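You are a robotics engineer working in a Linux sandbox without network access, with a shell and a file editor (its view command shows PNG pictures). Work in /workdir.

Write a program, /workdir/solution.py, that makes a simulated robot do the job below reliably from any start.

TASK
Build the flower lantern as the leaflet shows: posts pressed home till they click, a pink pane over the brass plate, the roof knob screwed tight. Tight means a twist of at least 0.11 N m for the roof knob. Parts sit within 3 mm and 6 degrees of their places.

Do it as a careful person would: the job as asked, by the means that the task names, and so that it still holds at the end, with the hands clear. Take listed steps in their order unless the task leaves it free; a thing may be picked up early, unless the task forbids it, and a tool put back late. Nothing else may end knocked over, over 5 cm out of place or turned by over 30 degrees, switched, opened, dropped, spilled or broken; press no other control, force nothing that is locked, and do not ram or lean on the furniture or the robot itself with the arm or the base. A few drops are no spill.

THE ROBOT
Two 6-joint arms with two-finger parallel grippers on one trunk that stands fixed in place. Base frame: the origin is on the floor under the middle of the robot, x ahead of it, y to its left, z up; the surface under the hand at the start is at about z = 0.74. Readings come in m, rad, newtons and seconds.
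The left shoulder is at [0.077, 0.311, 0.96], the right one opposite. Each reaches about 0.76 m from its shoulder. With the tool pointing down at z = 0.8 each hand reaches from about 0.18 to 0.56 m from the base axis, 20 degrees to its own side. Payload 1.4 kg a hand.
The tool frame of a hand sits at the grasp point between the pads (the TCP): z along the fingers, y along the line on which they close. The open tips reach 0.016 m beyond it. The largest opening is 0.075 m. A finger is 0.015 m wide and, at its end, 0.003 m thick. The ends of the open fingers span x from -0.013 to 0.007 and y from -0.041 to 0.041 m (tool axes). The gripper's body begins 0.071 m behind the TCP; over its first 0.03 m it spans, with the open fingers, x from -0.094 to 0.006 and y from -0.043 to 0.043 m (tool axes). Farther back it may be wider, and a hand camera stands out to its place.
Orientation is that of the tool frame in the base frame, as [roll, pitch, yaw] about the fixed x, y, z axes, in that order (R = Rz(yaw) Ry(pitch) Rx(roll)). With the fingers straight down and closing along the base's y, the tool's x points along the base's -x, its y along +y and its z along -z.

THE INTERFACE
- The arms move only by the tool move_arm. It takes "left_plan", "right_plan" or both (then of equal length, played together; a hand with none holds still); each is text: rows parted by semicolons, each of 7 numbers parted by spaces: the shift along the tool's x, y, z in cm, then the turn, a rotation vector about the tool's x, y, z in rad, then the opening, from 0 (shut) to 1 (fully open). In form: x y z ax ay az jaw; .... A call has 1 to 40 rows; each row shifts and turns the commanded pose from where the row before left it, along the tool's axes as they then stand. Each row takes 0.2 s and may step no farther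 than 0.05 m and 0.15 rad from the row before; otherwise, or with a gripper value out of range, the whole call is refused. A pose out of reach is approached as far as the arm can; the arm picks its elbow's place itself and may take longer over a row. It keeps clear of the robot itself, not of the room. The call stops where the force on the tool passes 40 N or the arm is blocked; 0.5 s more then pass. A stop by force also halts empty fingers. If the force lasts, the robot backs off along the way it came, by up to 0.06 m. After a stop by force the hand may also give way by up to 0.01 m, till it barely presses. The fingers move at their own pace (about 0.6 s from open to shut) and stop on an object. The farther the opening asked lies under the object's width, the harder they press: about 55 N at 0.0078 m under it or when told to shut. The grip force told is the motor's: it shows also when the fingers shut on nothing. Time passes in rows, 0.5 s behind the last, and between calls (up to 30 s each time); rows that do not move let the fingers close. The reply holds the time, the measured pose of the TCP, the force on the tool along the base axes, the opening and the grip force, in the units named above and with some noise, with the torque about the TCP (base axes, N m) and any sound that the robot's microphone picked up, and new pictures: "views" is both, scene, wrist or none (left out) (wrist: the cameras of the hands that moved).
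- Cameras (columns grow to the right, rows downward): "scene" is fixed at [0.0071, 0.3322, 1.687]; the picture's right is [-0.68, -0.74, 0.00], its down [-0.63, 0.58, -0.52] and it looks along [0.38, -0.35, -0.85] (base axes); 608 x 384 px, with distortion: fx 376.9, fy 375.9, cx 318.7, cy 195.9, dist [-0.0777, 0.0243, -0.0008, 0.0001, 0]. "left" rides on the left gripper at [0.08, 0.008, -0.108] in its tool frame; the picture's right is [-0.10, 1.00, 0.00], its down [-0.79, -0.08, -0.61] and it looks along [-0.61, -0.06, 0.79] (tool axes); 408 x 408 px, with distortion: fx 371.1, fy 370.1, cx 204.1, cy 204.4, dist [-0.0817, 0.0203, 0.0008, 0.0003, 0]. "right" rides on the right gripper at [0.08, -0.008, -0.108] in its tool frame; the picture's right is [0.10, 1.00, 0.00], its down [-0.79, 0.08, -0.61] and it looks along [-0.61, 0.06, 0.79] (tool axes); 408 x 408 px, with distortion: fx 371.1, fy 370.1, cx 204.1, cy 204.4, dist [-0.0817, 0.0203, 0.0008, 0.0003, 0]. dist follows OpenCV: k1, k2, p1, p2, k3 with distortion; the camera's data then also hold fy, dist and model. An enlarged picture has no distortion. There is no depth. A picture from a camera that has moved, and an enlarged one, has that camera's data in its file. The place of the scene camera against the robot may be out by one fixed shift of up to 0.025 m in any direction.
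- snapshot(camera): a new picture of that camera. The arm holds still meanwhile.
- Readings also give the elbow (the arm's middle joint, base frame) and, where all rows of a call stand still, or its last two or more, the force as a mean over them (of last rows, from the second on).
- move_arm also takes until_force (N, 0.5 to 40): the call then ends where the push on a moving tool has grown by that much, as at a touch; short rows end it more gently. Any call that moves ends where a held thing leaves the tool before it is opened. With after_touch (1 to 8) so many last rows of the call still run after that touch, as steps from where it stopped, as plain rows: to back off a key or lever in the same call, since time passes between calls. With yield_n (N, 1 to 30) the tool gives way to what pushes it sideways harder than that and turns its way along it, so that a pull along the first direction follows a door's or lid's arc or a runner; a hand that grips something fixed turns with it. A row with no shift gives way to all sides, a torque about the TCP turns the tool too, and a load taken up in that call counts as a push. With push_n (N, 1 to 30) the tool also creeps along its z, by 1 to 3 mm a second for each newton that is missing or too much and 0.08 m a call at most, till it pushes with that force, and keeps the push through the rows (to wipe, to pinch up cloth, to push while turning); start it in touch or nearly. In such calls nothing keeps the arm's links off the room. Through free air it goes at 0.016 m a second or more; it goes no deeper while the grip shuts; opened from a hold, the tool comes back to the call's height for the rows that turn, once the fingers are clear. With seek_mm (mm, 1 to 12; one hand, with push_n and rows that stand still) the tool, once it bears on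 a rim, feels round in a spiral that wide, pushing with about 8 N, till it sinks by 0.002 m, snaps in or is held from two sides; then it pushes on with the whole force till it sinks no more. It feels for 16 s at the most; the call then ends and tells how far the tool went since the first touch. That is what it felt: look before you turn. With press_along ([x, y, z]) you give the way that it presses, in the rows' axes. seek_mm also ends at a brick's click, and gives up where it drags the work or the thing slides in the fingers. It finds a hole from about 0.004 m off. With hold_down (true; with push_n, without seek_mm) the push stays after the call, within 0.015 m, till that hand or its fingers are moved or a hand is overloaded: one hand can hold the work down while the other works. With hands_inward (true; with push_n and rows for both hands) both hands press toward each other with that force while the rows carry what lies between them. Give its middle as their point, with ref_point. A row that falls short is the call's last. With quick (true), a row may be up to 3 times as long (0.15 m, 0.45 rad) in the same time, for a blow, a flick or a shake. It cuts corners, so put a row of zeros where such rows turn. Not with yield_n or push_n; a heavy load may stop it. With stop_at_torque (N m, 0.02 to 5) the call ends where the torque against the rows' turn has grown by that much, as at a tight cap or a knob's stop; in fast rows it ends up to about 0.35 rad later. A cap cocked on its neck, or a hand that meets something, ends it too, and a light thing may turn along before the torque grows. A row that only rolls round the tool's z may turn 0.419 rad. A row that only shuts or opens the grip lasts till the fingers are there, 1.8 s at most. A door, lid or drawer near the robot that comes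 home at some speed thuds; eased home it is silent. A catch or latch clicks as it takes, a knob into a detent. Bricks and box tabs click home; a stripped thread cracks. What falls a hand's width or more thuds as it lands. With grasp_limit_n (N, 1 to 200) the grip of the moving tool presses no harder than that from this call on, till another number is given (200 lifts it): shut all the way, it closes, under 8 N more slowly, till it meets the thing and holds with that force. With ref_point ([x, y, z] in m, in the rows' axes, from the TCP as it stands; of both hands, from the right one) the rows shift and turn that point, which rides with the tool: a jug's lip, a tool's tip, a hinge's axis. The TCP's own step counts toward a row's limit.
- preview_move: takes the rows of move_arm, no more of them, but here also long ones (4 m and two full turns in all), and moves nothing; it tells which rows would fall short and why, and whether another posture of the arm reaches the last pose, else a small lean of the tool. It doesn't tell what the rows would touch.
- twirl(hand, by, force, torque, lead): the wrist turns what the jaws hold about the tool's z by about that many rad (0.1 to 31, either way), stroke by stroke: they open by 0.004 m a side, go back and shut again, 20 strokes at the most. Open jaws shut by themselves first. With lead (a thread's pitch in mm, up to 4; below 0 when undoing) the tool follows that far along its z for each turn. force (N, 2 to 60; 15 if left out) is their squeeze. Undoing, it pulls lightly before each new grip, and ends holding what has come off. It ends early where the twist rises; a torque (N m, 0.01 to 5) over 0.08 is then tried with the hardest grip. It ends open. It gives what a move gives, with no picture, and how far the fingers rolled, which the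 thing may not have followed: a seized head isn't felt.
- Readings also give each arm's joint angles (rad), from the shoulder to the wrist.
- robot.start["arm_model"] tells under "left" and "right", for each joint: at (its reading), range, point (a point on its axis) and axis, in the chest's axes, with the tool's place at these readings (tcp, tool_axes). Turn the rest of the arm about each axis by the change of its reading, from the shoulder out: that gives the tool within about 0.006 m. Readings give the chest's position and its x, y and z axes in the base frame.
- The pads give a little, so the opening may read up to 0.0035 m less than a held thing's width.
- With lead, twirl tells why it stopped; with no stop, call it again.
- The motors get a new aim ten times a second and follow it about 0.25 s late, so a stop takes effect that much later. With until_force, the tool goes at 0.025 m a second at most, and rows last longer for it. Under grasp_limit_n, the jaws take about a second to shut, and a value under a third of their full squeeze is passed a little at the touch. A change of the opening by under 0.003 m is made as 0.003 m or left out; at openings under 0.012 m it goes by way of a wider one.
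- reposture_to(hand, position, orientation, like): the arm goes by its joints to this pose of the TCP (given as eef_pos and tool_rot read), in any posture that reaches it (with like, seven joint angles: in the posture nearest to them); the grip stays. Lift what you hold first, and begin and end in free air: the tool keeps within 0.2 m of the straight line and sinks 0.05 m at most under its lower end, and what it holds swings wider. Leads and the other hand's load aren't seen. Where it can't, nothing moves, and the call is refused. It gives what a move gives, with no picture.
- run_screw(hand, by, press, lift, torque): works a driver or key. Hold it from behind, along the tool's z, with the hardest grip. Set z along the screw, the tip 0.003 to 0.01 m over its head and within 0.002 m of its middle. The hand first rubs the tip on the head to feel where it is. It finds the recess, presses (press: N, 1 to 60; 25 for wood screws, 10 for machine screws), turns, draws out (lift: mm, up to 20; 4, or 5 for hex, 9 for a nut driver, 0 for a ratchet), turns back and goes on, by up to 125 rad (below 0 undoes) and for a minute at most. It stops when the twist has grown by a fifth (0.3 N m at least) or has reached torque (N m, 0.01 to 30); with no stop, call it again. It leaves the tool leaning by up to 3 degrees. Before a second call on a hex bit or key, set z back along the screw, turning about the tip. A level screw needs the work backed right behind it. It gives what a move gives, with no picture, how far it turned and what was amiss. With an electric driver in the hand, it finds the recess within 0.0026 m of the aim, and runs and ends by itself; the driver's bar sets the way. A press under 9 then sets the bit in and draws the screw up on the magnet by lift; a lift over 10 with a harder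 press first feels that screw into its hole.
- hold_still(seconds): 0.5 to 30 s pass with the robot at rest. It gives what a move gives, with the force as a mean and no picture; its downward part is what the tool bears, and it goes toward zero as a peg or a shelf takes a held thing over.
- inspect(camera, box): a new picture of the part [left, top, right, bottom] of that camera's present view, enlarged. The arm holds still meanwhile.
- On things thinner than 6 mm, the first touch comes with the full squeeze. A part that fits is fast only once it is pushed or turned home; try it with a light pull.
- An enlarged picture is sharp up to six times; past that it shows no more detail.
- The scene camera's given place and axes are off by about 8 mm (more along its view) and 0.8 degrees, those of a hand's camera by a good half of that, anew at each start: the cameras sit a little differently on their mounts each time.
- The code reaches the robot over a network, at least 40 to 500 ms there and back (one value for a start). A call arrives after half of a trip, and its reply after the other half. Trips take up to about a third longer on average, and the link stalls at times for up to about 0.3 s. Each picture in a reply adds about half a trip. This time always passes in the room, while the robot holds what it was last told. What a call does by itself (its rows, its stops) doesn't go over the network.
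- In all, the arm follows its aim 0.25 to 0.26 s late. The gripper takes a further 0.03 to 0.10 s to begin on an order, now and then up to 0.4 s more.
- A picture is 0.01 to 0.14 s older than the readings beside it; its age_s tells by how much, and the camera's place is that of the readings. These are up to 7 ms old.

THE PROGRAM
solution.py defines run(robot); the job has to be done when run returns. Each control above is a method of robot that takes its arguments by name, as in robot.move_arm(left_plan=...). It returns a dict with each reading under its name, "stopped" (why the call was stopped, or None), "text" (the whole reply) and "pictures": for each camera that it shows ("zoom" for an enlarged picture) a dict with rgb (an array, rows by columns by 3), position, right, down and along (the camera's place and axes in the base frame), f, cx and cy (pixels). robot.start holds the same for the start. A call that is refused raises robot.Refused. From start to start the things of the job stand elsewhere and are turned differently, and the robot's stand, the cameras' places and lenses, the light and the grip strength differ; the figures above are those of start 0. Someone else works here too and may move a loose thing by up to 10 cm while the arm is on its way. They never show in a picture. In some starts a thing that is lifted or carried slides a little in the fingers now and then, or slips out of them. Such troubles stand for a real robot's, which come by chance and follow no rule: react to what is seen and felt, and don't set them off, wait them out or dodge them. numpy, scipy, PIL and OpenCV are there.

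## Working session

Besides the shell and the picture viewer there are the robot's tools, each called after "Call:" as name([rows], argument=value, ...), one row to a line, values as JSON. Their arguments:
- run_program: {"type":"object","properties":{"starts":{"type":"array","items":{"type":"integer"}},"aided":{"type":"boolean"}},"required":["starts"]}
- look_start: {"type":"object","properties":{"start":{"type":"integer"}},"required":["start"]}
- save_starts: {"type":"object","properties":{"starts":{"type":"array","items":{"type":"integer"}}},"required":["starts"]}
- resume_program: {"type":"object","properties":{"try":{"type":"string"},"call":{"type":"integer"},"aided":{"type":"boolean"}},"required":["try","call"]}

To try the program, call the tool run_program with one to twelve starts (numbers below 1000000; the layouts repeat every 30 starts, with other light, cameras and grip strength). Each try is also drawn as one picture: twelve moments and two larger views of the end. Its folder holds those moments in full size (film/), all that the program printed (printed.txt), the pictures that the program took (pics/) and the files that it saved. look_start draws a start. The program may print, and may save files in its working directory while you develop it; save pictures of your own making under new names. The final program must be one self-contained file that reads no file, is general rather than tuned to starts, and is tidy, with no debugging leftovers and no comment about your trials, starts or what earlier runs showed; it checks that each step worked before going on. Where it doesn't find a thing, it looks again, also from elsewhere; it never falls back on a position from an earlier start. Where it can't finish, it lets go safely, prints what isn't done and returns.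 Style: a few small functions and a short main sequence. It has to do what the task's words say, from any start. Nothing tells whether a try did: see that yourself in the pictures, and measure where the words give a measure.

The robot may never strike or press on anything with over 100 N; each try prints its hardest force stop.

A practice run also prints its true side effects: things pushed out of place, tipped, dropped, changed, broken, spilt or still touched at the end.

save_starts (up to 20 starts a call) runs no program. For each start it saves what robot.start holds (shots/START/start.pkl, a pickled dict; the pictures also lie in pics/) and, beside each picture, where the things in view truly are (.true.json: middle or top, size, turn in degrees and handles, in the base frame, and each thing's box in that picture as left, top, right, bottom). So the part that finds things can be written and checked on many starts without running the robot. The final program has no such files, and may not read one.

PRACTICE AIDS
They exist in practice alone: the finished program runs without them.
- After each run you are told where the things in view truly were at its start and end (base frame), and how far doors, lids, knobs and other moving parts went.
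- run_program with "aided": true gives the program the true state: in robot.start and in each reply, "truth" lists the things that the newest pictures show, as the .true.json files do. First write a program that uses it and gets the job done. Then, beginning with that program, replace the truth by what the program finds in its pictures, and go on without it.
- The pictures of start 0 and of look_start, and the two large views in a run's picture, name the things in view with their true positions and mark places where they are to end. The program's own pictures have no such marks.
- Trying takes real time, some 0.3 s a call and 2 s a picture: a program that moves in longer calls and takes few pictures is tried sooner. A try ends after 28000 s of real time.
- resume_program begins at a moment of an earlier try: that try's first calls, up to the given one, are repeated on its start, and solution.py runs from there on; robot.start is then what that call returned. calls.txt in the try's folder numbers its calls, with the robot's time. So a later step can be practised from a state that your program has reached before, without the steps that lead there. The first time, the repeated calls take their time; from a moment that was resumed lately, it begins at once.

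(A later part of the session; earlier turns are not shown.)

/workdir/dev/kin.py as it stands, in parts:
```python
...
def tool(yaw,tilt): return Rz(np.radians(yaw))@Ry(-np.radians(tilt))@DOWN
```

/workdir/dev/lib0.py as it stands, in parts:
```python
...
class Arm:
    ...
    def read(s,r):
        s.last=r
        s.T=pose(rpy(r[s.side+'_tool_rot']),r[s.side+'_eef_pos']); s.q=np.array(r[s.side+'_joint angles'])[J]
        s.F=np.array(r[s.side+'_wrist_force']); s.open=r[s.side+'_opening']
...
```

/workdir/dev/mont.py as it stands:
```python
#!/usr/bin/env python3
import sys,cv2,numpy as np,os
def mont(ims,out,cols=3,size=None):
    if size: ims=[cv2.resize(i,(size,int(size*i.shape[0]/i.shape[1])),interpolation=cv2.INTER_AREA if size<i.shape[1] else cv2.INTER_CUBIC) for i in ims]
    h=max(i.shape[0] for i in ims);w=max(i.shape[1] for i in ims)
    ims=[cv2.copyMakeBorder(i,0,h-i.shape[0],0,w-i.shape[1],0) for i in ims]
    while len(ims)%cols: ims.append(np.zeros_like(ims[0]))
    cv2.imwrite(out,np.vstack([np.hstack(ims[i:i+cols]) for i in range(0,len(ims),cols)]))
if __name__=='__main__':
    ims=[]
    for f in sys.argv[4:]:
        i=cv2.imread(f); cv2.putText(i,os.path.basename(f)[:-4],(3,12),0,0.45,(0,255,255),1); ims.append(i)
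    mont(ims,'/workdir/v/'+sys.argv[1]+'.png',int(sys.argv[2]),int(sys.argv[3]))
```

```bash
mkdir -p /workdir/src; cd /workdir/src; cat > a_geom.py <<'EOF'
import cv2
import numpy as np
from scipy.ndimage import gaussian_filter1d
from scipy.optimize import least_squares
from scipy.spatial.transform import Rotation

MM, DEG = 0.001, np.pi / 180
EX, EY, EZ = np.eye(3)


# ---------------------------------------------------------------- geometry

def turn(vector):
    return cv2.Rodrigues(np.array(vector, float))[0]


def turn_vector(R):
    return Rotation.from_matrix(R[:3, :3]).as_rotvec()


def pose(position=(0, 0, 0), R=np.eye(3)):
    T = np.eye(4)
    T[:3, :3], T[:3, 3] = R, position
    return T


def upright(x, y, z=0.0, yaw=0.0):
    return pose([x, y, z], turn(yaw * EZ))


def inv(T):
    return pose(-T[:3, :3].T @ T[:3, 3], T[:3, :3].T)


def apply(T, points):
    return np.asarray(points, float) @ T[:3, :3].T + T[:3, 3]


def moved(T, shift):
    return pose(T[:3, 3] + shift, T[:3, :3])


def nudge(step):
    """The pose of a small step: three shifts, then a rotation vector."""
    return pose(step[:3], turn(step[3:]))


def step_of(T):
    return np.r_[T[:3, 3], turn_vector(T)]


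def unit(v):
    return v / np.maximum(np.linalg.norm(v, axis=-1, keepdims=True), 1e-12)


def spread(shift_mm, turn_deg):
    return np.r_[np.broadcast_to(shift_mm, 3) * MM, np.broadcast_to(turn_deg, 3) * DEG]


def yaw_of(T):
    return np.arctan2(T[1, 0] - T[0, 1], T[0, 0] + T[1, 1])


def lean_of(T):
    return np.arccos(np.clip(T[2, 2], -1, 1))


def wrap(angle, period):
    return (angle + period / 2) % period - period / 2
EOF
cat > b_shape.py <<'EOF'


# ---------------------------------------------------------------- shapes of the things

CREASE, OUTLINE, CORNER, RULING = range(4)
SQUARE = np.array([[1.0, 1], [-1, 1], [-1, -1], [1, -1]])
ROUND = np.array([[np.cos(a), np.sin(a)] for a in np.arange(24) * np.pi / 12])


class Shape:
    """Short pieces of a thing's edges, and convex blocks that hide what is behind them. Built in mm."""

    def __init__(self):
        self.rows, self.blocks = [], []

    def line(self, a, b, face1=EZ, face2=EZ, kind=CREASE, piece=6):
        a, b = np.array(a, float), np.array(b, float)
        n = max(1, round(np.linalg.norm(b - a) / piece))
        for i in range(n):
            middle = a + (b - a) * (i + 0.5) / n
            self.rows.append(np.r_[middle * MM, (b - a) / (2 * n) * MM, face1, face2, kind])

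    def surface(self, outline, profile, at=(0, 0), piece=6):
        """Sweeps a profile of (half width, height) round an outline; the material is on the profile's left."""
        rings = [np.c_[outline * width + at, np.full(len(outline), z)] for width, z in profile]
        faces = [unit(np.cross(np.roll(a + b, -1, 0) - a - b, b - a)) for a, b in zip(rings, rings[1:])]
        for i in range(len(outline)):
            for k, face in enumerate(faces):
                if abs(face[i, 2]) < 0.99:
                    kind = CREASE if len(outline) == 4 else OUTLINE
                    self.line(rings[k][i], rings[k + 1][i], face[i - 1], face[i], kind, piece)
            j = (i + 1) % len(outline)
            for k in range(1, len(faces)):
                one, two = faces[k - 1][i], faces[k][i]
                bulges = one @ (rings[k + 1][i] - rings[k][i]) < 0
                kind = OUTLINE if one @ two > 0.87 else CREASE if bulges else CORNER
                self.line(rings[k][i], rings[k][j], one, two, kind, piece)

    def block(self, outline, low, high, at=(0, 0)):
        outline = outline[::3] if len(outline) > 12 else outline
        a, b = (np.c_[outline * width + at, np.full(len(outline), z)] * MM for width, z in (low, high))
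        normals = np.r_[unit(np.cross(np.roll(a + b, -1, 0) - a - b, b - a)), [-EZ, EZ]]
        self.blocks.append((normals, (normals * np.r_[a, a[:1], b[:1]]).sum(1)))

    def solid(self, outline, profile, at=(0, 0), piece=6):
        self.surface(outline, [(0, profile[0][1])] + profile + [(0, profile[-1][1])], at, piece)
        for low, high in zip(profile, profile[1:]):
            if high[1] > low[1]:
                self.block(outline, low, high, at)

    def hole(self, outline, width, z, at=(0, 0), piece=6):
        ring = np.c_[outline * width + at, np.full(len(outline), z)]
        for a, b in zip(ring, np.roll(ring, -1, 0)):
            self.line(a, b, piece=piece)

    def done(self):
        rows = np.array(self.rows).reshape(-1, 13)
        self.middle, self.half, self.face1, self.face2 = (rows[:, i:i + 3] for i in (0, 3, 6, 9))
        self.kind = rows[:, 12].astype(int)
        return self


class Thing:
    """A shape at a pose, given in the board's frame or in that of its holder."""

    def __init__(self, shape, local, holder=None, name=""):
        self.shape, self.local, self.holder, self.name = shape, local, holder, name

    @property
    def T(self):
        return self.holder.T @ self.local if self.holder else self.local

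    def chain(self):
        return [self] + (self.holder.chain() if self.holder else [])


def hidden(eye, points, things, shrink=0.4 * MM):
    """Which of the points lie behind a block of one of the things, seen from the eye."""
    covered = np.zeros(len(points), bool)
    for thing in things:
        back = inv(thing.T)
        origin = apply(back, eye)
        rays = apply(back, points) - origin
        for normals, offsets in thing.shape.blocks:
            slope = rays @ normals.T + 1e-12
            crossing = (offsets - shrink - normals @ origin) / slope
            enter = np.where(slope < 0, crossing, 0).max(1)
            leave = np.where(slope > 0, crossing, 1).min(1)
            covered |= enter < leave
    return covered
EOF
cat > d_vision.py <<'EOF'


# ---------------------------------------------------------------- fitting shapes to pictures

class View(Thing):
    """A picture and the pose of its camera."""

    def __init__(self, picture, local, holder=None):
        super().__init__(None, local, holder)
        self.rgb = np.asarray(picture["rgb"], np.float32)
        self.focal = np.array([picture["f"], picture.get("fy", picture["f"])])
        self.centre = np.array([picture["cx"], picture["cy"]])
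        self.dist = np.array(picture.get("dist", np.zeros(5)), float)
        self.size = np.array(self.rgb.shape[1::-1])

    def pixels(self, local):
        xy = np.clip(local[..., :2] / np.maximum(local[..., 2:], 1e-3), -1.5, 1.5)
        x, y = xy[..., 0], xy[..., 1]
        k1, k2, p1, p2 = self.dist[:4]
        r2 = x * x + y * y
        radial = 1 + r2 * (k1 + r2 * k2)
        bent = [x * radial + 2 * p1 * x * y + p2 * (r2 + 2 * x * x), y * radial + 2 * p2 * x * y + p1 * (r2 + 2 * y * y)]
        return np.stack(bent, -1) * self.focal + self.centre

    def project(self, points):
        return self.pixels(apply(inv(self.T), points))

    def rays(self, pixels):
        """Directions of the pixels in the camera's axes."""
        plain = (np.asarray(pixels, float).reshape(-1, 1, 2) - self.centre) / self.focal
        xy = cv2.undistortPoints(plain, np.eye(3), self.dist).reshape(-1, 2)
        return np.c_[xy, np.ones(len(xy))]

    def inside(self, pixels, margin=3):
        return np.all((pixels > margin) & (pixels < self.size - 1 - margin), -1)

    def colours(self, pixels, image=None):
        grid = pixels.reshape(-1, pixels.shape[-2], 2).astype(np.float32)
        values = cv2.remap(self.rgb if image is None else image, grid, None, cv2.INTER_LINEAR,
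                           borderMode=cv2.BORDER_REPLICATE)
        return values.reshape(pixels.shape[:-1] + values.shape[2:])

    def visible(self, thing, others):
        """Indices of the thing's edge pieces that this camera should see."""
        shape, T, eye = thing.shape, thing.T, self.T[:3, 3]
        toward = unit(apply(inv(T), eye) - shape.middle)
        a, b = (toward * shape.face1).sum(1), (toward * shape.face2).sum(1)
        facing = np.select([shape.kind == OUTLINE, shape.kind == CORNER],
                           [a * b < 0, np.minimum(a, b) > 0.05], np.maximum(a, b) > 0)
        points = apply(T, shape.middle)
        ahead = (points - eye) @ self.T[:3, 2] > 0.03
        index = np.flatnonzero(facing & ahead & self.inside(self.project(points)))
        for end in (-0.7, 0.7):
            index = index[~hidden(eye, apply(T, shape.middle[index] + end * shape.half[index]), others)]
        return index


class Edges:
    """The edges that a picture shows near the places where a thing's edge pieces are expected."""

    def __init__(self, view, thing, others, radius):
        index = view.visible(thing, others)
        shape = thing.shape
        a, b = (view.project(apply(thing.T, shape.middle[index] + s * shape.half[index])) for s in (-1, 1))
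        long_enough = np.linalg.norm(b - a, axis=1) > 1.5
        self.view, self.thing, self.index = view, thing, index[long_enough]
        self.points, half = shape.middle[self.index], (b - a)[long_enough] / 2
        self.ruling = shape.kind[self.index] == RULING
        self.normal = unit(half[:, ::-1] * [-1, 1])
        self.origin = view.project(apply(thing.T, self.points))
        self.weight = np.minimum(1, np.linalg.norm(half, axis=1) / 3)
        self.miss = np.full(len(self.index), np.inf)
        if len(self.index):
            self.search(half, radius)

    def search(self, half, radius):
        across = np.arange(-radius - 3, radius + 3.1, 0.5)
        along = np.linspace(-0.7, 0.7, 5)
        grid = (self.origin[:, None, None] + along[:, None, None] * half[:, None, None]
                + across[:, None] * self.normal[:, None, None])
        profile = self.view.colours(grid).mean(1)
        level = gaussian_filter1d(profile.mean(2), 4, axis=1) + 25
        step = np.linalg.norm(gaussian_filter1d(profile, 1.3, axis=1, order=1), axis=2)
        ridge = -5 * gaussian_filter1d(profile.mean(2), 2.2, axis=1, order=2)
        response = np.where(self.ruling[:, None], ridge, step)
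        left, top, right = response[:, :-2], response[:, 1:-1], response[:, 2:]
        peak = (top > left) & (top >= right) & (np.abs(across[1:-1]) <= radius)
        strength = np.where(peak, top / level[:, 1:-1], 0)
        place = across[1:-1] + 0.25 * (right - left) / np.maximum(2 * top - left - right, 1e-6)
        best = np.argsort(-strength, 1)[:, :4]
        self.places = np.take_along_axis(place, best, 1)
        self.sure = np.clip((np.take_along_axis(strength, best, 1) - 0.015) / 0.05, 0, 1)

    def equations(self, scale):
        """Rows, misses and weights of the pieces for a small motion of the thing in the board's frame."""
        view, world = self.view, apply(self.thing.T, self.points)
        local = apply(inv(view.T), world)
        offset = ((view.pixels(local) - self.origin) * self.normal).sum(1)
        misses = self.places - offset[:, None]
        votes = self.sure / (1 + (misses / scale) ** 2) ** 2
        pick = np.arange(len(votes)), votes.argmax(1)
        self.miss = np.where(self.sure[pick] > 0.1, misses[pick], np.inf)
        gain = self.normal * view.focal / local[:, 2:]
        push = np.c_[gain, -(gain * local[:, :2]).sum(1) / local[:, 2]] @ view.T[:3, :3].T
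        return np.c_[push, np.cross(world, push)], misses[pick], votes[pick] * self.weight


class Fit:
    """Adjusts the poses in `free` (pose holder: how far it may be off) till the things lie on the pictures' edges."""

    def __init__(self, views, things, free, others=(), radii=(8, 3), expected=None):
        self.free, self.nodes = free, list(free)
        self.expected = {node: node.local.copy() for node in free} | (expected or {})
        for radius in radii:
            self.edges = [Edges(view, thing, [*things, *others], radius) for view in views for thing in things]
            self.edges = [edges for edges in self.edges if len(edges.index)]
            for scale in np.geomspace(radius * 0.7, max(0.7, radius * 0.2), 5):
                self.improve(scale)

    def improve(self, scale):
        sigma = np.concatenate([self.free[node] for node in self.nodes])
        astray = np.concatenate([step_of(inv(self.expected[node]) @ node.local) for node in self.nodes])
        H, g = np.diag(sigma ** -2), -astray / sigma ** 2
        for edges in self.edges:
            rows, misses, weights = edges.equations(scale)
            J = np.zeros((len(rows), len(sigma)))
            for i, node in enumerate(self.nodes):
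                sign = (node in edges.thing.chain()) - (node in edges.view.chain())
                R, p = node.T[:3, :3], node.T[:3, 3]
                J[:, 6 * i:6 * i + 6] = sign * np.c_[rows[:, :3] @ R, (rows[:, 3:] - np.cross(p, rows[:, :3])) @ R]
            weights = weights / max(0.8, scale) ** 2
            H, g = H + J.T @ (weights[:, None] * J), g + J.T @ (weights * misses)
        self.covariance = np.linalg.inv(H)
        for node, step in zip(self.nodes, (self.covariance @ g).reshape(-1, 6)):
            node.local = node.local @ nudge(step)

    def doubt(self, node):
        i = 6 * self.nodes.index(node)
        return np.sqrt(np.diag(self.covariance)[i:i + 6])

    def support(self, thing, view=None, rulings=False):
        """How many of the thing's pieces lie on an edge, and how many were looked for."""
        hits = [np.abs(edges.miss[edges.ruling == rulings]) < 1 for edges in self.edges
                if edges.thing is thing and view in (None, edges.view)]
        return sum(int(hit.sum()) for hit in hits), sum(len(hit) for hit in hits)

    def share(self, thing, view=None, rulings=False):
        hits, sought = self.support(thing, view, rulings)
        return hits / (sought + 3)
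EOF
cd /workdir/dev; cat > t3.py <<'EOF'
import sys,pickle
for f in('a_geom','b_shape','d_vision'): exec(open(f'/workdir/src/{f}.py').read())
np.set_printoptions(precision=2,suppress=True,linewidth=200)
def campose(p):
    u,_,v=np.linalg.svd(np.c_[p['right'],p['down'],p['along']]); return pose(p['position'],u@v)
def ridges(view):
    g=np.log(view.rgb.mean(2)+20); g=cv2.GaussianBlur(g,(0,0),1.2)
    xx,yy,xy=(cv2.Sobel(g,cv2.CV_32F,a,b,ksize=3)/4 for a,b in((2,0),(0,2),(1,1)))
    root=np.sqrt((xx-yy)**2/4+xy**2); low=(xx+yy)/2-root
    sm=lambda a: cv2.GaussianBlur(a,(0,0),2)
    w=np.maximum(-low,0)
    ang=0.5*np.arctan2(sm(2*xy*w),sm((xx-yy)*w))  # line direction
    return w,ang
L={n:(p,a) for n,p,a in pickle.load(open('../runs/007_start22/log.pkl','rb'))}
ims=[]
for n in ['right02','right04','right06','right08']:
    p,a=L[n]; v=View(p,campose(p)); w,ang=ridges(v)
    ims+=[p['rgb'][...,::-1],np.dstack([np.clip(w*3000,0,255)]*3).astype(np.uint8)]
from mont import mont
mont(ims,'../v/m.png',4)
EOF
python3 t3.py
```

```text
(no output)
```

View /workdir/v/m.png

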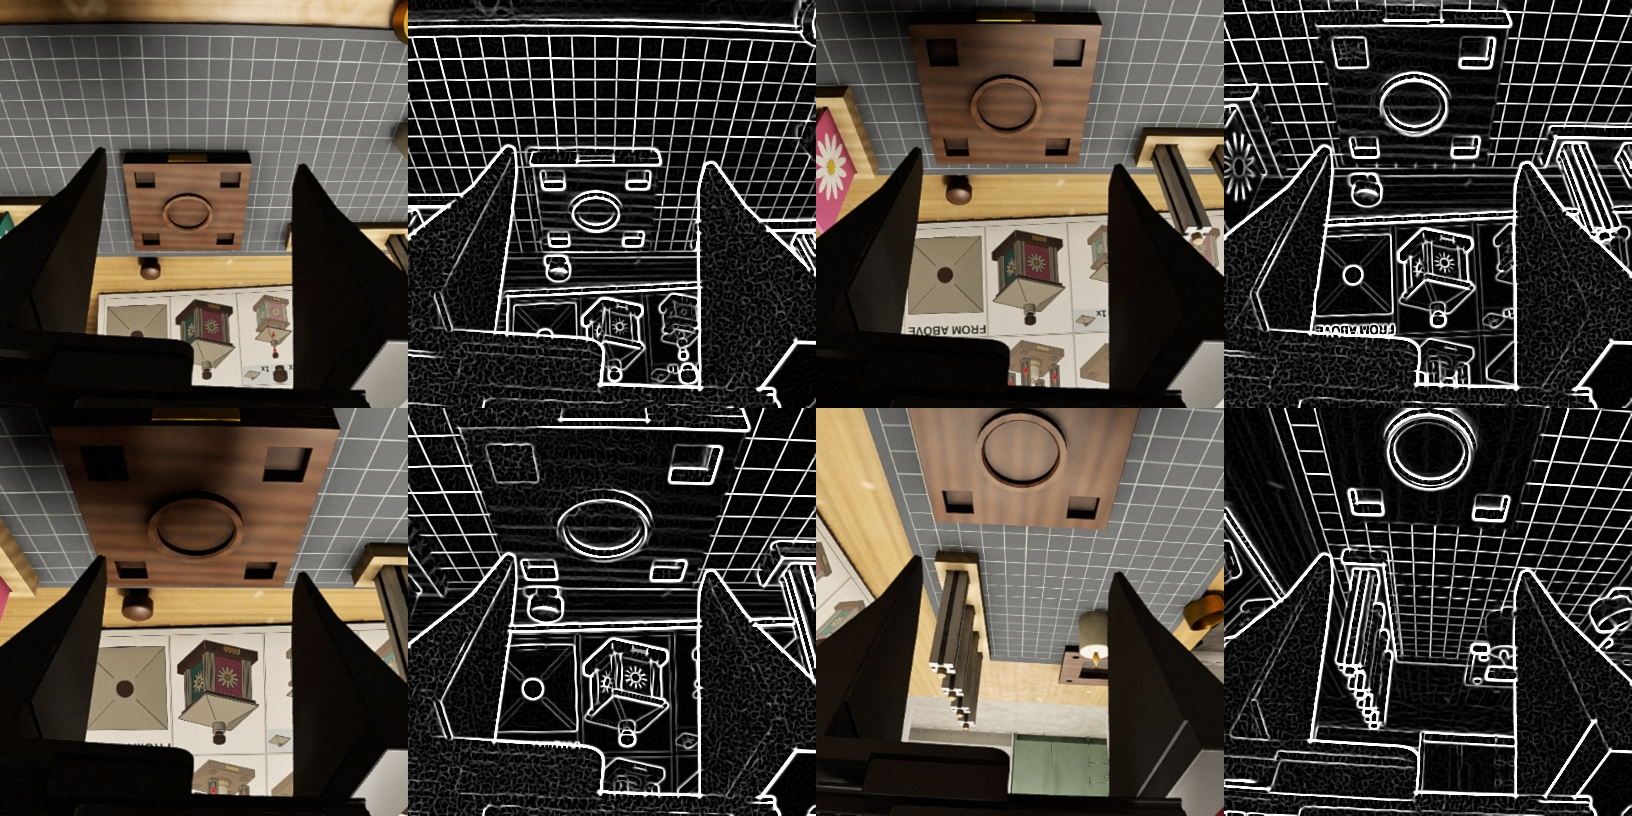

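```bash
cd /workdir/src; cat > e_grid.py <<'EOF'


def ruled_lines(view):
    """Rays to the mat's thin pale lines, and the normal of the plane through the camera and each line."""
    grey = np.log(view.rgb.mean(2) + 20)
    thin = cv2.morphologyEx(cv2.GaussianBlur(grey, (0, 0), 0.7), cv2.MORPH_TOPHAT, np.ones((7, 7)))
    ground = cv2.medianBlur(view.rgb.astype(np.uint8), 9).astype(np.float32)
    dull = (np.ptp(ground, axis=2) < 0.22 * ground.max(2)) & (ground.max(2) > 30) & (ground.max(2) < 190)
    gx, gy = (cv2.Sobel(thin, cv2.CV_32F, *order) for order in ((1, 0), (0, 1)))
    xx, yy, xy = (cv2.GaussianBlur(a, (0, 0), 2.5) for a in (gx * gx, gy * gy, gx * gy))
    straight = np.hypot(xx - yy, 2 * xy) > 0.7 * (xx + yy)
    rows, columns = np.nonzero((thin > 0.1) & dull & straight)
    across = 0.5 * np.arctan2(2 * xy, xx - yy)[rows, columns]
    pixels = np.c_[columns, rows]
    if len(pixels) < 200:
        return None
    rays = view.rays(pixels)
    return rays, unit(np.cross(rays, view.rays(pixels + np.c_[-np.sin(across), np.cos(across)])))


def pose_over_grid(view):
    """The camera's pose from the mat's lines alone, up to whole squares. It starts from the view's pose."""
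    lines = ruled_lines(view)
    if lines is None:
        return None
    (rays, planes), R = lines, view.T[:3, :3]
    for scale in np.geomspace(0.2, 0.02, 20):
        normals = planes @ R.T
        runs_along = (np.abs(normals[:, 1]) < np.abs(normals[:, 0])).astype(int)
        direction = np.eye(3)[runs_along]
        miss = (normals * direction).sum(1)
        J, weight = np.cross(normals, direction), 1 / (1 + (miss / scale) ** 2) ** 2
        R = turn(-np.linalg.solve(J.T @ (weight[:, None] * J) + 0.1 * np.eye(3), J.T @ (weight * miss))) @ R
    rays = rays @ R.T
    flat = rays[:, :2] / np.maximum(-rays[:, 2:], 1e-3)
    weight = weight * (np.linalg.norm(flat, axis=1) < 1.6)
    heights = view.T[2, 3] + np.arange(-30, 30) * MM
    waves = np.array([np.exp(2j * np.pi * np.outer(heights, flat[:, axis]) / GRID) @ (weight * (runs_along != axis))
                      for axis in (0, 1)])
    best = np.abs(waves).sum(0).argmax()
    phase = -np.angle(waves[:, best]) / (2 * np.pi) * GRID + GRID_START
    return pose([*(view.T[:2, 3] + wrap(phase - view.T[:2, 3], GRID)), heights[best]], R)
EOF
cd ../dev; cat > common.py <<'EOF'
import sys,pickle,glob,json,time
sys.path.insert(0,'/workdir/dev')
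for f in sorted(glob.glob('/workdir/src/*.py')): exec(compile(open(f).read(),f,'exec'))
from mont import mont
np.set_printoptions(precision=2,suppress=True,linewidth=200)
def campose(p):
    u,_,v=np.linalg.svd(np.c_[p['right'],p['down'],p['along']]); return pose(p['position'],u@v)
def load(run): return {n:(p,a) for n,p,a in pickle.load(open(f'/workdir/runs/{run}/log.pkl','rb'))}
def rectify(v,x0,x1,y0,y1,z=0,res=1.0):
    X,Y=np.meshgrid(np.arange(x1,x0,-res),np.arange(y1,y0,-res),indexing='ij')
    px=v.project(np.dstack([X,Y,np.full_like(X,z)])*MM)
    return (v.colours(px)*v.inside(px)[...,None]).astype(np.uint8)[...,::-1]
def gam(rgb): return (255*(np.asarray(rgb)/255.)**0.6).astype(np.uint8)
def draw(fit,view,k=2,things=None):
    im=cv2.resize(gam(view.rgb)[...,::-1],None,fx=k,fy=k,interpolation=cv2.INTER_CUBIC).copy()
    for e in fit.edges:
        if e.view is not view: continue
        s=e.thing.shape
        a,b=(view.project(apply(e.thing.T,s.middle[e.index]+t*s.half[e.index])) for t in(-.5,.5))
        for p,q,m in zip(a,b,e.miss):
            c=(0,255,0) if abs(m)<1 else (0,0,255) if np.isfinite(m) else (255,128,0)
            cv2.line(im,tuple((((p+.5)*k-.5)*16).astype(int)),tuple((((q+.5)*k-.5)*16).astype(int)),c,1,cv2.LINE_AA,4)
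    return im
EOF
cat > t4.py <<'EOF'
exec(open('common.py').read())
GRID=0.02; GRID_START=np.zeros(2)
L=load('007_start22'); B=upright(0.493,-0.1,0.748)
s=Shape()
for i in range(-20,20):
    for j in range(-30,30):
        s.line([20*i,20*j+3,0],[20*i,20*j+17,0],kind=RULING,piece=20); s.line([20*i+3,20*j,0],[20*i+17,20*j,0],kind=RULING,piece=20)
G=Thing(s.done(),np.eye(4))
ims=[]
for n in ['right02','right04','right11','right13','left22','left23']:
    p,a=L[n]; T0=inv(B)@campose(p); v=View(p,T0); t=time.time(); T=pose_over_grid(v); v.local=T
    f=Fit([v],[G],{v:spread(10,3)},radii=(4,2))
    print(n,1000*(T[:3,3]-T0[:3,3]),turn_vector(T@inv(T0))/DEG,step_of(inv(T)@v.T)/spread(1,1),f.support(G,rulings=True),f.doubt(v)/spread(1,1),time.time()-t)
    ims.append(rectify(v,-220,130,-400,400))
mont(ims,'../v/m.png',2)
EOF
python3 t4.py
```

```text
right02 [ 6.21 -9.58  2.  ] [ 1.86 -1.46 -4.62] [ 0.62 -7.01 -0.36 -1.02 -0.07 -0.08] (501, 1662) [0.47 0.42 0.19 0.06 0.06 0.03] 0.1399083137512207
right04 [-8.67  9.86  4.  ] [ 2.24 -0.45 -4.56] [ 0.87 -5.26 -2.41 -0.94 -0.09 -0.09] (221, 1169) [0.7  0.54 0.26 0.09 0.09 0.06] 0.0907735824584961
right11 [-4.33 -6.48 -4.  ] [ 1.65 -4.   -5.59] [-0.32  3.53  0.45  0.51  0.13 -0.29] (100, 811) [0.94 1.13 0.63 0.15 0.14 0.08] 0.07584524154663086
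right13 [7.24 1.79 0.  ] [ 0.33 -1.72 -4.93] [-0.72 -1.68 -0.15 -0.29  0.19 -0.08] (237, 1386) [0.59 0.64 0.35 0.09 0.09 0.08] 0.0975949764251709
left22 [0.32 3.99 3.  ] [-0.79  3.12  0.75] [ 1.18 -1.13 -0.78 -0.17 -0.34  0.07] (127, 872) [0.72 0.79 0.42 0.12 0.1  0.1 ] 0.08520054817199707
left23 [4.12 8.09 3.  ] [-1.42  3.57  0.47] [-2.7   1.51 -0.45  0.17  0.23  0.61] (204, 1155) [0.62 0.52 0.3  0.08 0.1  0.07] 0.10095095634460449
```

View /workdir/v/m.png

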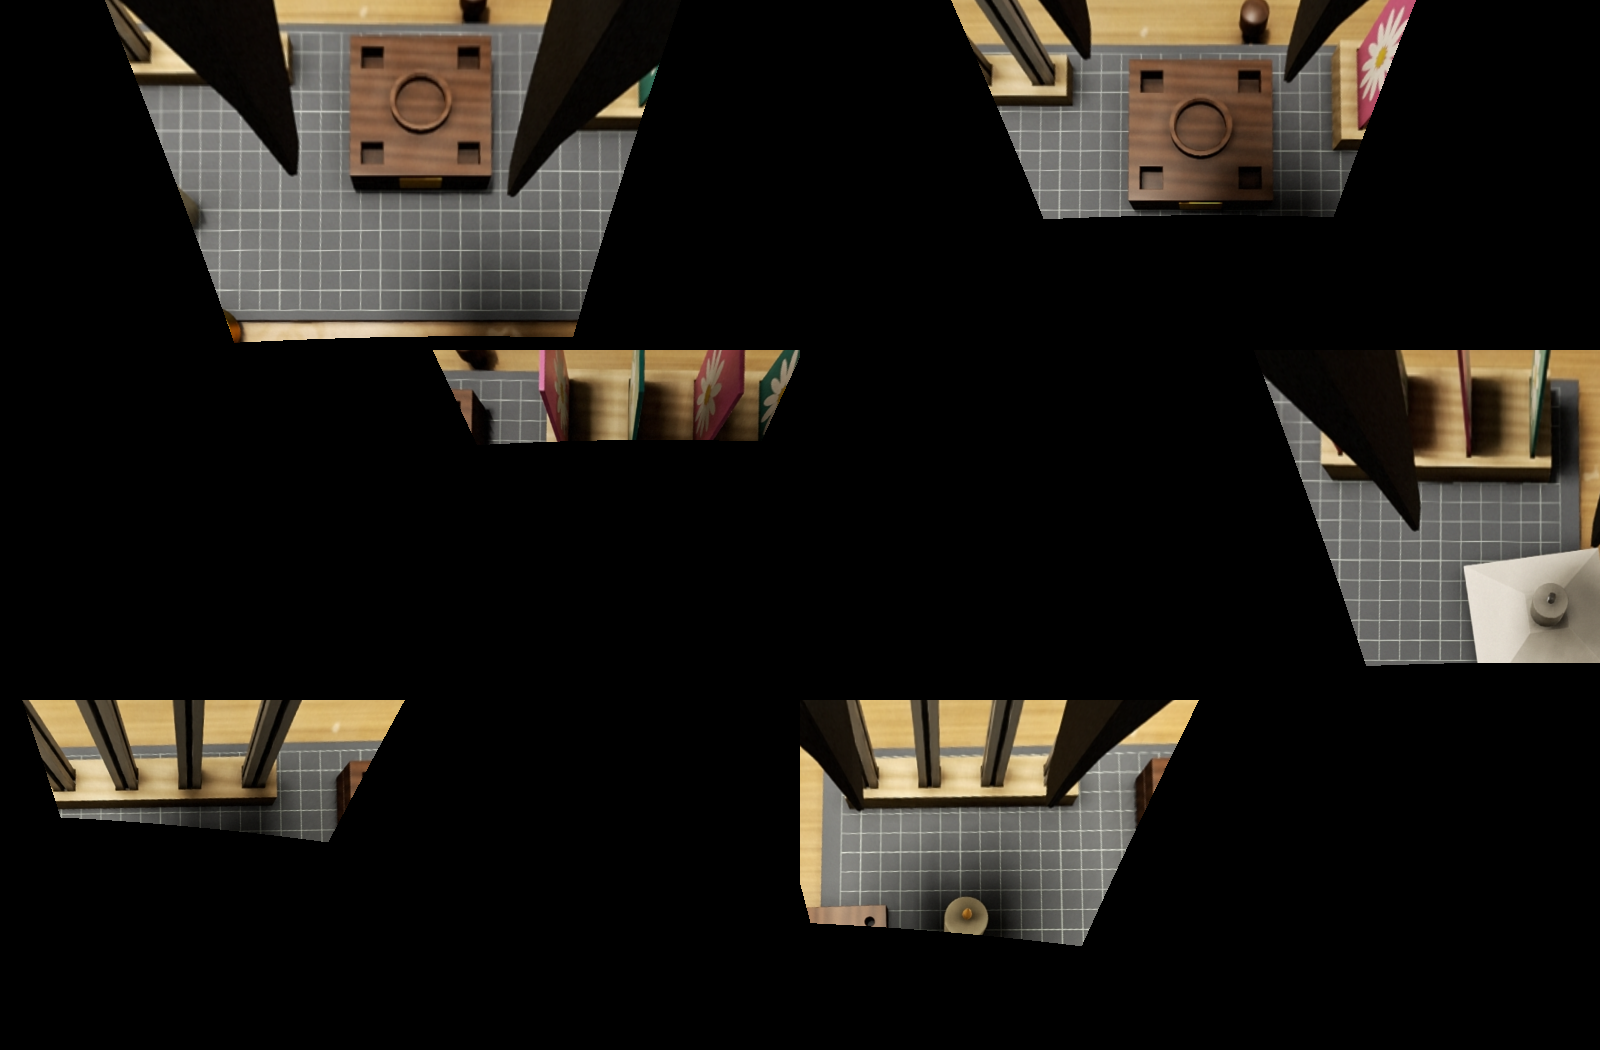

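```bash
cd /workdir/dev; cat > models0.py <<'EOF'
GRID=0.02; GRID_START=np.array([-0.005,0])
PAR=dict(bh=66,bz=24,sp=45,sw=10.4,ro=28,ri=23,rz=30,gx=0,gy=0,gz=0,
  px=60,py=240,pwx=18,pwy=110,pz=12, qx=43,qy=-242,qwx=48,qwy=108,qz=18,
  postw=10,postz=110,gw=2.5,pinr=4,panew=38,panez=98)
def mk_board(P):
    s=Shape()
    for i in range(15):
        for j in range(37):
            x,y=-185+20*i+P['gx'],-360+20*j+P['gy']
            if j<36: s.line([x,y+3,P['gz']],[x,y+17,P['gz']],kind=RULING,piece=20)
            if i<14: s.line([x+3,y,P['gz']],[x+17,y,P['gz']],kind=RULING,piece=20)
    s.solid(SQUARE*[150,380],[(1,-8),(1,0)],(-45,0),piece=15)
    s.solid(SQUARE,[(P['bh'],0),(P['bh'],P['bz'])])
    for c in SQUARE*P['sp']: s.hole(SQUARE,P['sw'],P['bz'],c,piece=7)
    s.surface(ROUND,[(40,P['bz']),(P['ro'],P['bz']),(P['ro'],P['rz']),(P['ri'],P['rz']),(P['ri'],P['bz']),(10,P['bz'])],piece=9)
    s.solid(SQUARE*[P['pwx'],P['pwy']],[(1,0),(1,P['pz'])],(P['px'],P['py']),piece=9)
    s.solid(SQUARE*[P['qwx'],P['qwy']],[(1,0),(1,P['qz'])],(P['qx'],P['qy']),piece=9)
    for k in range(4):
        at=(60,150+60*k)
        s.solid(SQUARE,[(P['postw'],0),(P['postw'],P['postz'])],at,piece=7)
        s.block(SQUARE*[38,3],(1,0),(1,98),(43,-152-60*k))
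    return s.done()
def mk_fingers(opening=75):
    s=Shape()
    for sg in(-1,1):
        pts=np.array([[x,sg*(opening/2+y),z] for x,y,z in [(-14,-1,18),(8,-1,18),(-14,5,18),(8,5,18),(-90,-1,-71),(10,-1,-71),(-90,10,-71),(10,20,-71)]])*MM
        from scipy.spatial import ConvexHull
        eq=np.unique(ConvexHull(pts).equations.round(6),axis=0); s.blocks.append((eq[:,:3],-eq[:,3]+0.002))
    s.block(SQUARE*[52,60],(1,-110),(1,-60),(-44,0))
    return s.done()
def fitpar(mk,P,names,fits_fn,thing,iters=3,verbose=True):
    """Gauss-Newton over shape parameters, marginalising the free poses."""
    for it in range(iters):
        thing.shape=mk(P); fits=fits_fn()
        D=[]
        for n in names:
            for h in(0.02,-0.02):
                s2=mk({**P,n:P[n]+h})
                if s2.middle.shape==thing.shape.middle.shape and np.abs(s2.middle-thing.shape.middle).max()<1e-3: D.append((s2.middle-thing.shape.middle)/h);break
            else: raise Exception(n)
        D=np.array(D); H=np.eye(len(names))/25; g=np.zeros(len(names))
        for f in fits:
            sig=np.concatenate([f.free[n] for n in f.nodes]); m=len(sig)
            A=np.zeros((m+len(names),)*2); b=np.zeros(m+len(names)); A[:m,:m]=np.diag(sig**-2)
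            for e in f.edges:
                rows,miss,w=e.equations(1.5 if it<iters-1 else 0.8)
                Jm=np.zeros((len(rows),len(b)))
                for i,node in enumerate(f.nodes):
                    sign=(node in e.thing.chain())-(node in e.view.chain()); R,p=node.T[:3,:3],node.T[:3,3]
                    Jm[:,6*i:6*i+6]=sign*np.c_[rows[:,:3]@R,(rows[:,3:]-np.cross(p,rows[:,:3]))@R]
                if e.thing.shape is thing.shape: Jm[:,m:]=np.einsum('nk,pnk->np',rows[:,:3]@e.thing.T[:3,:3],D[:,e.index])
                A+=Jm.T@(w[:,None]*Jm); b+=Jm.T@(w*miss)
            K=A[m:,:m]@np.linalg.inv(A[:m,:m]); H+=A[m:,m:]-K@A[:m,m:]; g+=b[m:]-K@b[:m]
        d=np.linalg.solve(H,g); sd=np.sqrt(np.diag(np.linalg.inv(H)))
        for n,x in zip(names,d): P[n]+=x
    if verbose: print(' '.join(f'{n}={P[n]:.2f}({s:.2f})' for n,s in zip(names,sd)))
    thing.shape=mk(P)
EOF
cat > t5.py <<'EOF'
exec(open('common.py').read()); exec(open('models0.py').read())
board=Thing(mk_board(PAR),np.eye(4)); FS=mk_fingers()
out=[]
for run,b in(('007_start22',(0.493,-0.1)),('007_start15',(0.493,0)),('007_start3',(0.493,-0.05))):
    L=load(run); B=upright(*b,0.748); corr={}
    for n,(p,a) in L.items():
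        if n=='scene': continue
        side=n[:-2]; tool=Thing(FS,inv(B)@a[0]); v=View(p,inv(a[0])@campose(p),tool); T0=tool.T.copy()
        T=pose_over_grid(v)
        if T is None: print(n,'no grid'); continue
        tool.local=T@inv(v.local)
        Fit([v],[board],{tool:spread(10,3)},[tool],radii=(4,))
        T1=tool.T.copy(); best=[]
        for i in(-1,0,1):
            for j in(-1,0,1):
                tool.local=moved(T1,[i*.02,j*.02,0]); f=Fit([v],[board],{tool:spread(10,3)},[tool],radii=(3,))
                best.append((f.support(board)[0]+f.support(board,rulings=True)[0],i,j,tool.local))
        best.sort(key=lambda t:-t[0]); tool.local=best[0][3]
        f=Fit([v],[board],{tool:spread(10,3)},[tool],radii=(3,2))
        print(run,n,[b[0] for b in best[:3]],1000*(tool.T[:3,3]-T0[:3,3]),turn_vector(tool.T@inv(T0))/DEG,f.support(board),f.support(board,rulings=True))
        out.append(dict(run=run,n=n,p=p,a=a,B=B,T=tool.T,mount=v.local,good=best[0][0]>1.1*best[1][0] and f.share(board,rulings=True)>0.4))
pickle.dump(out,open('loc.pkl','wb'))
EOF
python3 t5.py | cut -c5-130 | awk 'NR%2==0'
```

```text
start22 right02 [629, 504, 494] [-2.46  8.65  0.14] [ 1.69 -3.3  -4.66] (291, 326) (338, 345)
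start22 right04 [408, 258, 244] [-2.07  7.6   2.68] [ 1.93 -3.25 -4.69] (290, 352) (120, 120)
start22 right06 [283, 170, 158] [-0.56  5.27  4.7 ] [ 2.98 -3.23 -4.43] (213, 265) (68, 69)
start22 right08 [551, 424, 403] [-6.91  2.86  3.36] [ 1.09 -0.88 -4.24] (314, 410) (268, 283)
start22 right10 [708, 522, 500] [-5.77  4.93  2.36] [ 1.64 -2.24 -4.36] (412, 514) (286, 287)
start22 right12 [210, 192, 181] [ 0.74 -0.45  3.23] [ 0.66 -3.64 -4.8 ] (77, 94) (133, 133)
start22 right14 [254, 250, 239] [ 3.25 19.32  1.09] [-0.24 -3.57 -4.59] (65, 115) (189, 238)
start22 right16 [290, 254, 246] [1.34 5.02 0.15] [ 0.71 -3.58 -4.79] (101, 128) (187, 189)
start22 right18 [378, 363, 357] [0.46 1.98 0.09] [ 0.19 -3.83 -4.74] (129, 177) (249, 291)
start22 left20 [547, 483, 462] [ 6.83  1.66 -4.4 ] [0.14 0.62 0.24] (268, 312) (317, 349)
start22 left22 [214, 153, 143] [ 6.84  1.94 -3.57] [ 0.05  1.17 -0.12] (181, 243) (52, 53)
start22 left24 [329, 274, 273] [ 6.39  1.05 -4.03] [0.01 0.9  0.26] (113, 154) (214, 243)
start22 left26 [239, 228, 214] [ 4.62  8.25 -4.98] [0.18 0.48 0.14] (44, 60) (195, 216)
start22 left28 [200, 192, 190] [ 5.74  0.28 -5.66] [0.92 0.83 0.56] (63, 88) (137, 137)
start15 right01 [160, 154, 145] [ 5.73 27.75  3.1 ] [ 0.6   1.96 -1.25] (59, 154) (96, 236)
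start15 right03 [506, 377, 371] [-2.19 -4.11  3.4 ] [-2.05 -1.04 -1.78] (252, 282) (285, 293)
start15 right05 [255, 173, 154] [-6.15 -4.66  0.18] [-1.19 -0.38 -2.05] (187, 230) (70, 70)
start15 right07 [155, 120, 104] [-4.03 -7.43  2.34] [-1.18 -0.1  -2.18] (194, 250) (73, 102)
start15 right09 [503, 351, 350] [ 1.11 -6.4   3.63] [-1.06  0.4  -2.05] (329, 387) (336, 377)
start15 right11 [46, 40, 31] [-24.52 -11.37 -11.59] [ 3.41 -4.33 -4.24] (32, 68) (15, 27)
start15 right13 [202, 185, 184] [-3.58 -2.84  5.53] [-1.49  0.06 -1.88] (67, 96) (136, 204)
start15 right15 [72, 66, 63] [ 24.98  19.3  -12.58] [ -1.58 -11.54  -1.63] (28, 87) (44, 185)
start15 right17 [222, 199, 197] [ 1.24 -7.43  5.52] [-1.62 -0.94 -2.07] (87, 119) (133, 153)
start15 left19 [444, 347, 345] [ 0.62  4.24 -2.4 ] [ 2.02 -2.57  3.27] (216, 258) (237, 264)
start15 left21 [514, 398, 388] [ 0.05 -4.63 -2.86] [ 0.05 -3.38  3.24] (233, 269) (281, 286)
start15 left23 [209, 140, 126] [ 0.93 -3.55  1.48] [-1.26 -2.83  3.7 ] (146, 195) (63, 63)
start15 left25 [248, 171, 126] [-1.02 -4.37  2.03] [-0.11 -2.19  3.94] (207, 252) (65, 65)
start15 left27 [389, 324, 316] [ 1.68 -6.27  3.75] [ 3.56 -1.95  3.25] (216, 375) (185, 295)
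start15 left29 [142, 119, 107] [ 1.48 -0.78  2.13] [ 0.08 -2.62  3.53] (197, 259) (32, 37)
start15 left31 [318, 261, 258] [ 1.32  4.15 -2.02] [ 2.07 -2.35  3.5 ] (118, 144) (200, 228)
start15 left33 [246, 244, 215] [ 1.59  3.17 -2.6 ] [ 1.54 -2.9   3.18] (47, 60) (197, 218)
start15 left35 [241, 196, 193] [ 0.74 -2.09 -2.26] [ 0.5  -3.53  3.69] (110, 149) (134, 142)
start3 right01 [316, 306, 303] [ 3.19  3.18 -9.16] [ 0.37 -0.25  1.4 ] (112, 152) (202, 250)
start3 right03 [493, 377, 355] [ 3.02  2.81 -9.66] [0.17 0.   1.48] (230, 265) (262, 280)
start3 right05 [217, 149, 130] [ 5.89  1.36 -8.77] [-0.48  0.49  1.41] (172, 223) (68, 68)
start3 right07 [295, 170, 164] [ 1.46  6.63 -7.1 ] [-0.61 -0.2   1.47] (222, 257) (71, 90)
start3 right09 [470, 316, 314] [-1.94  4.74 -9.27] [ 0.11 -0.21  1.26] (291, 367) (328, 393)
start3 right11 [54, 52, 52] [-34.69   1.47 -10.86] [1.26 0.03 1.63] (32, 129) (22, 55)
start3 right13 [206, 198, 193] [ 3.54  3.2  -9.38] [ 0.46 -0.28  1.5 ] (57, 83) (158, 207)
start3 right15 [220, 219, 207] [ 3.52  0.41 -8.54] [ 0.47 -0.24  1.75] (51, 64) (169, 194)
start3 right17 [193, 184, 180] [ 1.45  4.36 -9.28] [ 0.02 -0.    1.33] (51, 79) (142, 144)
start3 left19 [275, 235, 225] [13.52  4.57 -2.18] [-1.52  3.13 -3.45] (127, 196) (145, 226)
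start3 left21 [144, 109, 104] [ 6.63  8.82 -7.86] [ 2.9   0.95 -3.06] (170, 223) (66, 66)
start3 left23 [316, 210, 181] [ 6.37  2.81 -7.23] [ 2.3   0.25 -3.13] (239, 273) (78, 78)
start3 left25 [571, 450, 438] [ 5.66  0.05 -6.84] [ 1.22  0.71 -3.41] (309, 383) (259, 259)
start3 left27 [174, 156, 154] [ 3.49  3.41 -5.14] [ 0.98  0.97 -3.18] (154, 185) (151, 194)
start3 left29 [342, 322, 295] [ 1.48  5.23 -4.88] [ 0.72  0.61 -3.26] (113, 145) (230, 280)
start3 left31 [232, 216, 199] [ 5.53  7.25 -5.98] [ 1.12  0.59 -3.15] (56, 82) (175, 186)
start3 left33 [250, 215, 210] [12.83  6.14 -3.86] [-1.54  2.93 -3.25] (112, 178) (139, 219)
```

```bash
cd /workdir/dev; cat > t6.py <<'EOF'
exec(open('common.py').read()); exec(open('models0.py').read())
board=Thing(mk_board(PAR),np.eye(4)); FS=mk_fingers()
D=[d for d in pickle.load(open('loc.pkl','rb')) if d['good']]; print(len(D))
for d in D: d['tool']=Thing(FS,d['T']); d['v']=View(d['p'],d['mount'],d['tool'])
rad=[(5,3)]
def fits():
    return [Fit([d['v']],[board],{d['tool']:spread(10,3)},[d['tool']],radii=rad[0]) for d in D]
names='bh bz sp sw ro ri rz gx gy px py pwx pwy pz qx qy qwx qwy qz postw postz'.split()
fitpar(mk_board,PAR,names,fits,board,2)
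rad[0]=(2,)
fitpar(mk_board,PAR,names,fits,board,3)
F=fits()
ims=[draw(F[i],D[i]['v']) for i in (2,5,8,len(D)-3)]
mont(ims,'../v/m.png',2)
EOF
time python3 t6.py
```

```text
68
bh=65.85(0.02) bz=23.81(0.04) sp=44.97(0.02) sw=10.51(0.02) ro=28.08(0.03) ri=22.93(0.03) rz=29.56(0.06) gx=-0.09(0.02) gy=-0.10(0.02) px=59.02(0.18) py=239.97(0.16) pwx=18.48(0.17) pwy=111.59(0.16) pz=13.11(0.10) qx=43.45(0.11) qy=-240.43(0.25) qwx=48.04(0.09) qwy=107.98(0.25) qz=17.06(0.11) postw=9.79(0.02) postz=109.68(0.11)
bh=65.82(0.02) bz=23.77(0.04) sp=44.97(0.02) sw=10.52(0.02) ro=28.04(0.03) ri=22.86(0.03) rz=29.26(0.07) gx=-0.12(0.02) gy=-0.10(0.02) px=60.22(0.14) py=240.15(0.10) pwx=19.92(0.13) pwy=112.00(0.09) pz=13.31(0.08) qx=43.37(0.10) qy=-240.23(0.16) qwx=47.99(0.09) qwy=108.04(0.16) qz=17.16(0.09) postw=9.76(0.02) postz=109.64(0.11)
real	0m9.013s
user	0m9.026s
sys	0m0.216s
```

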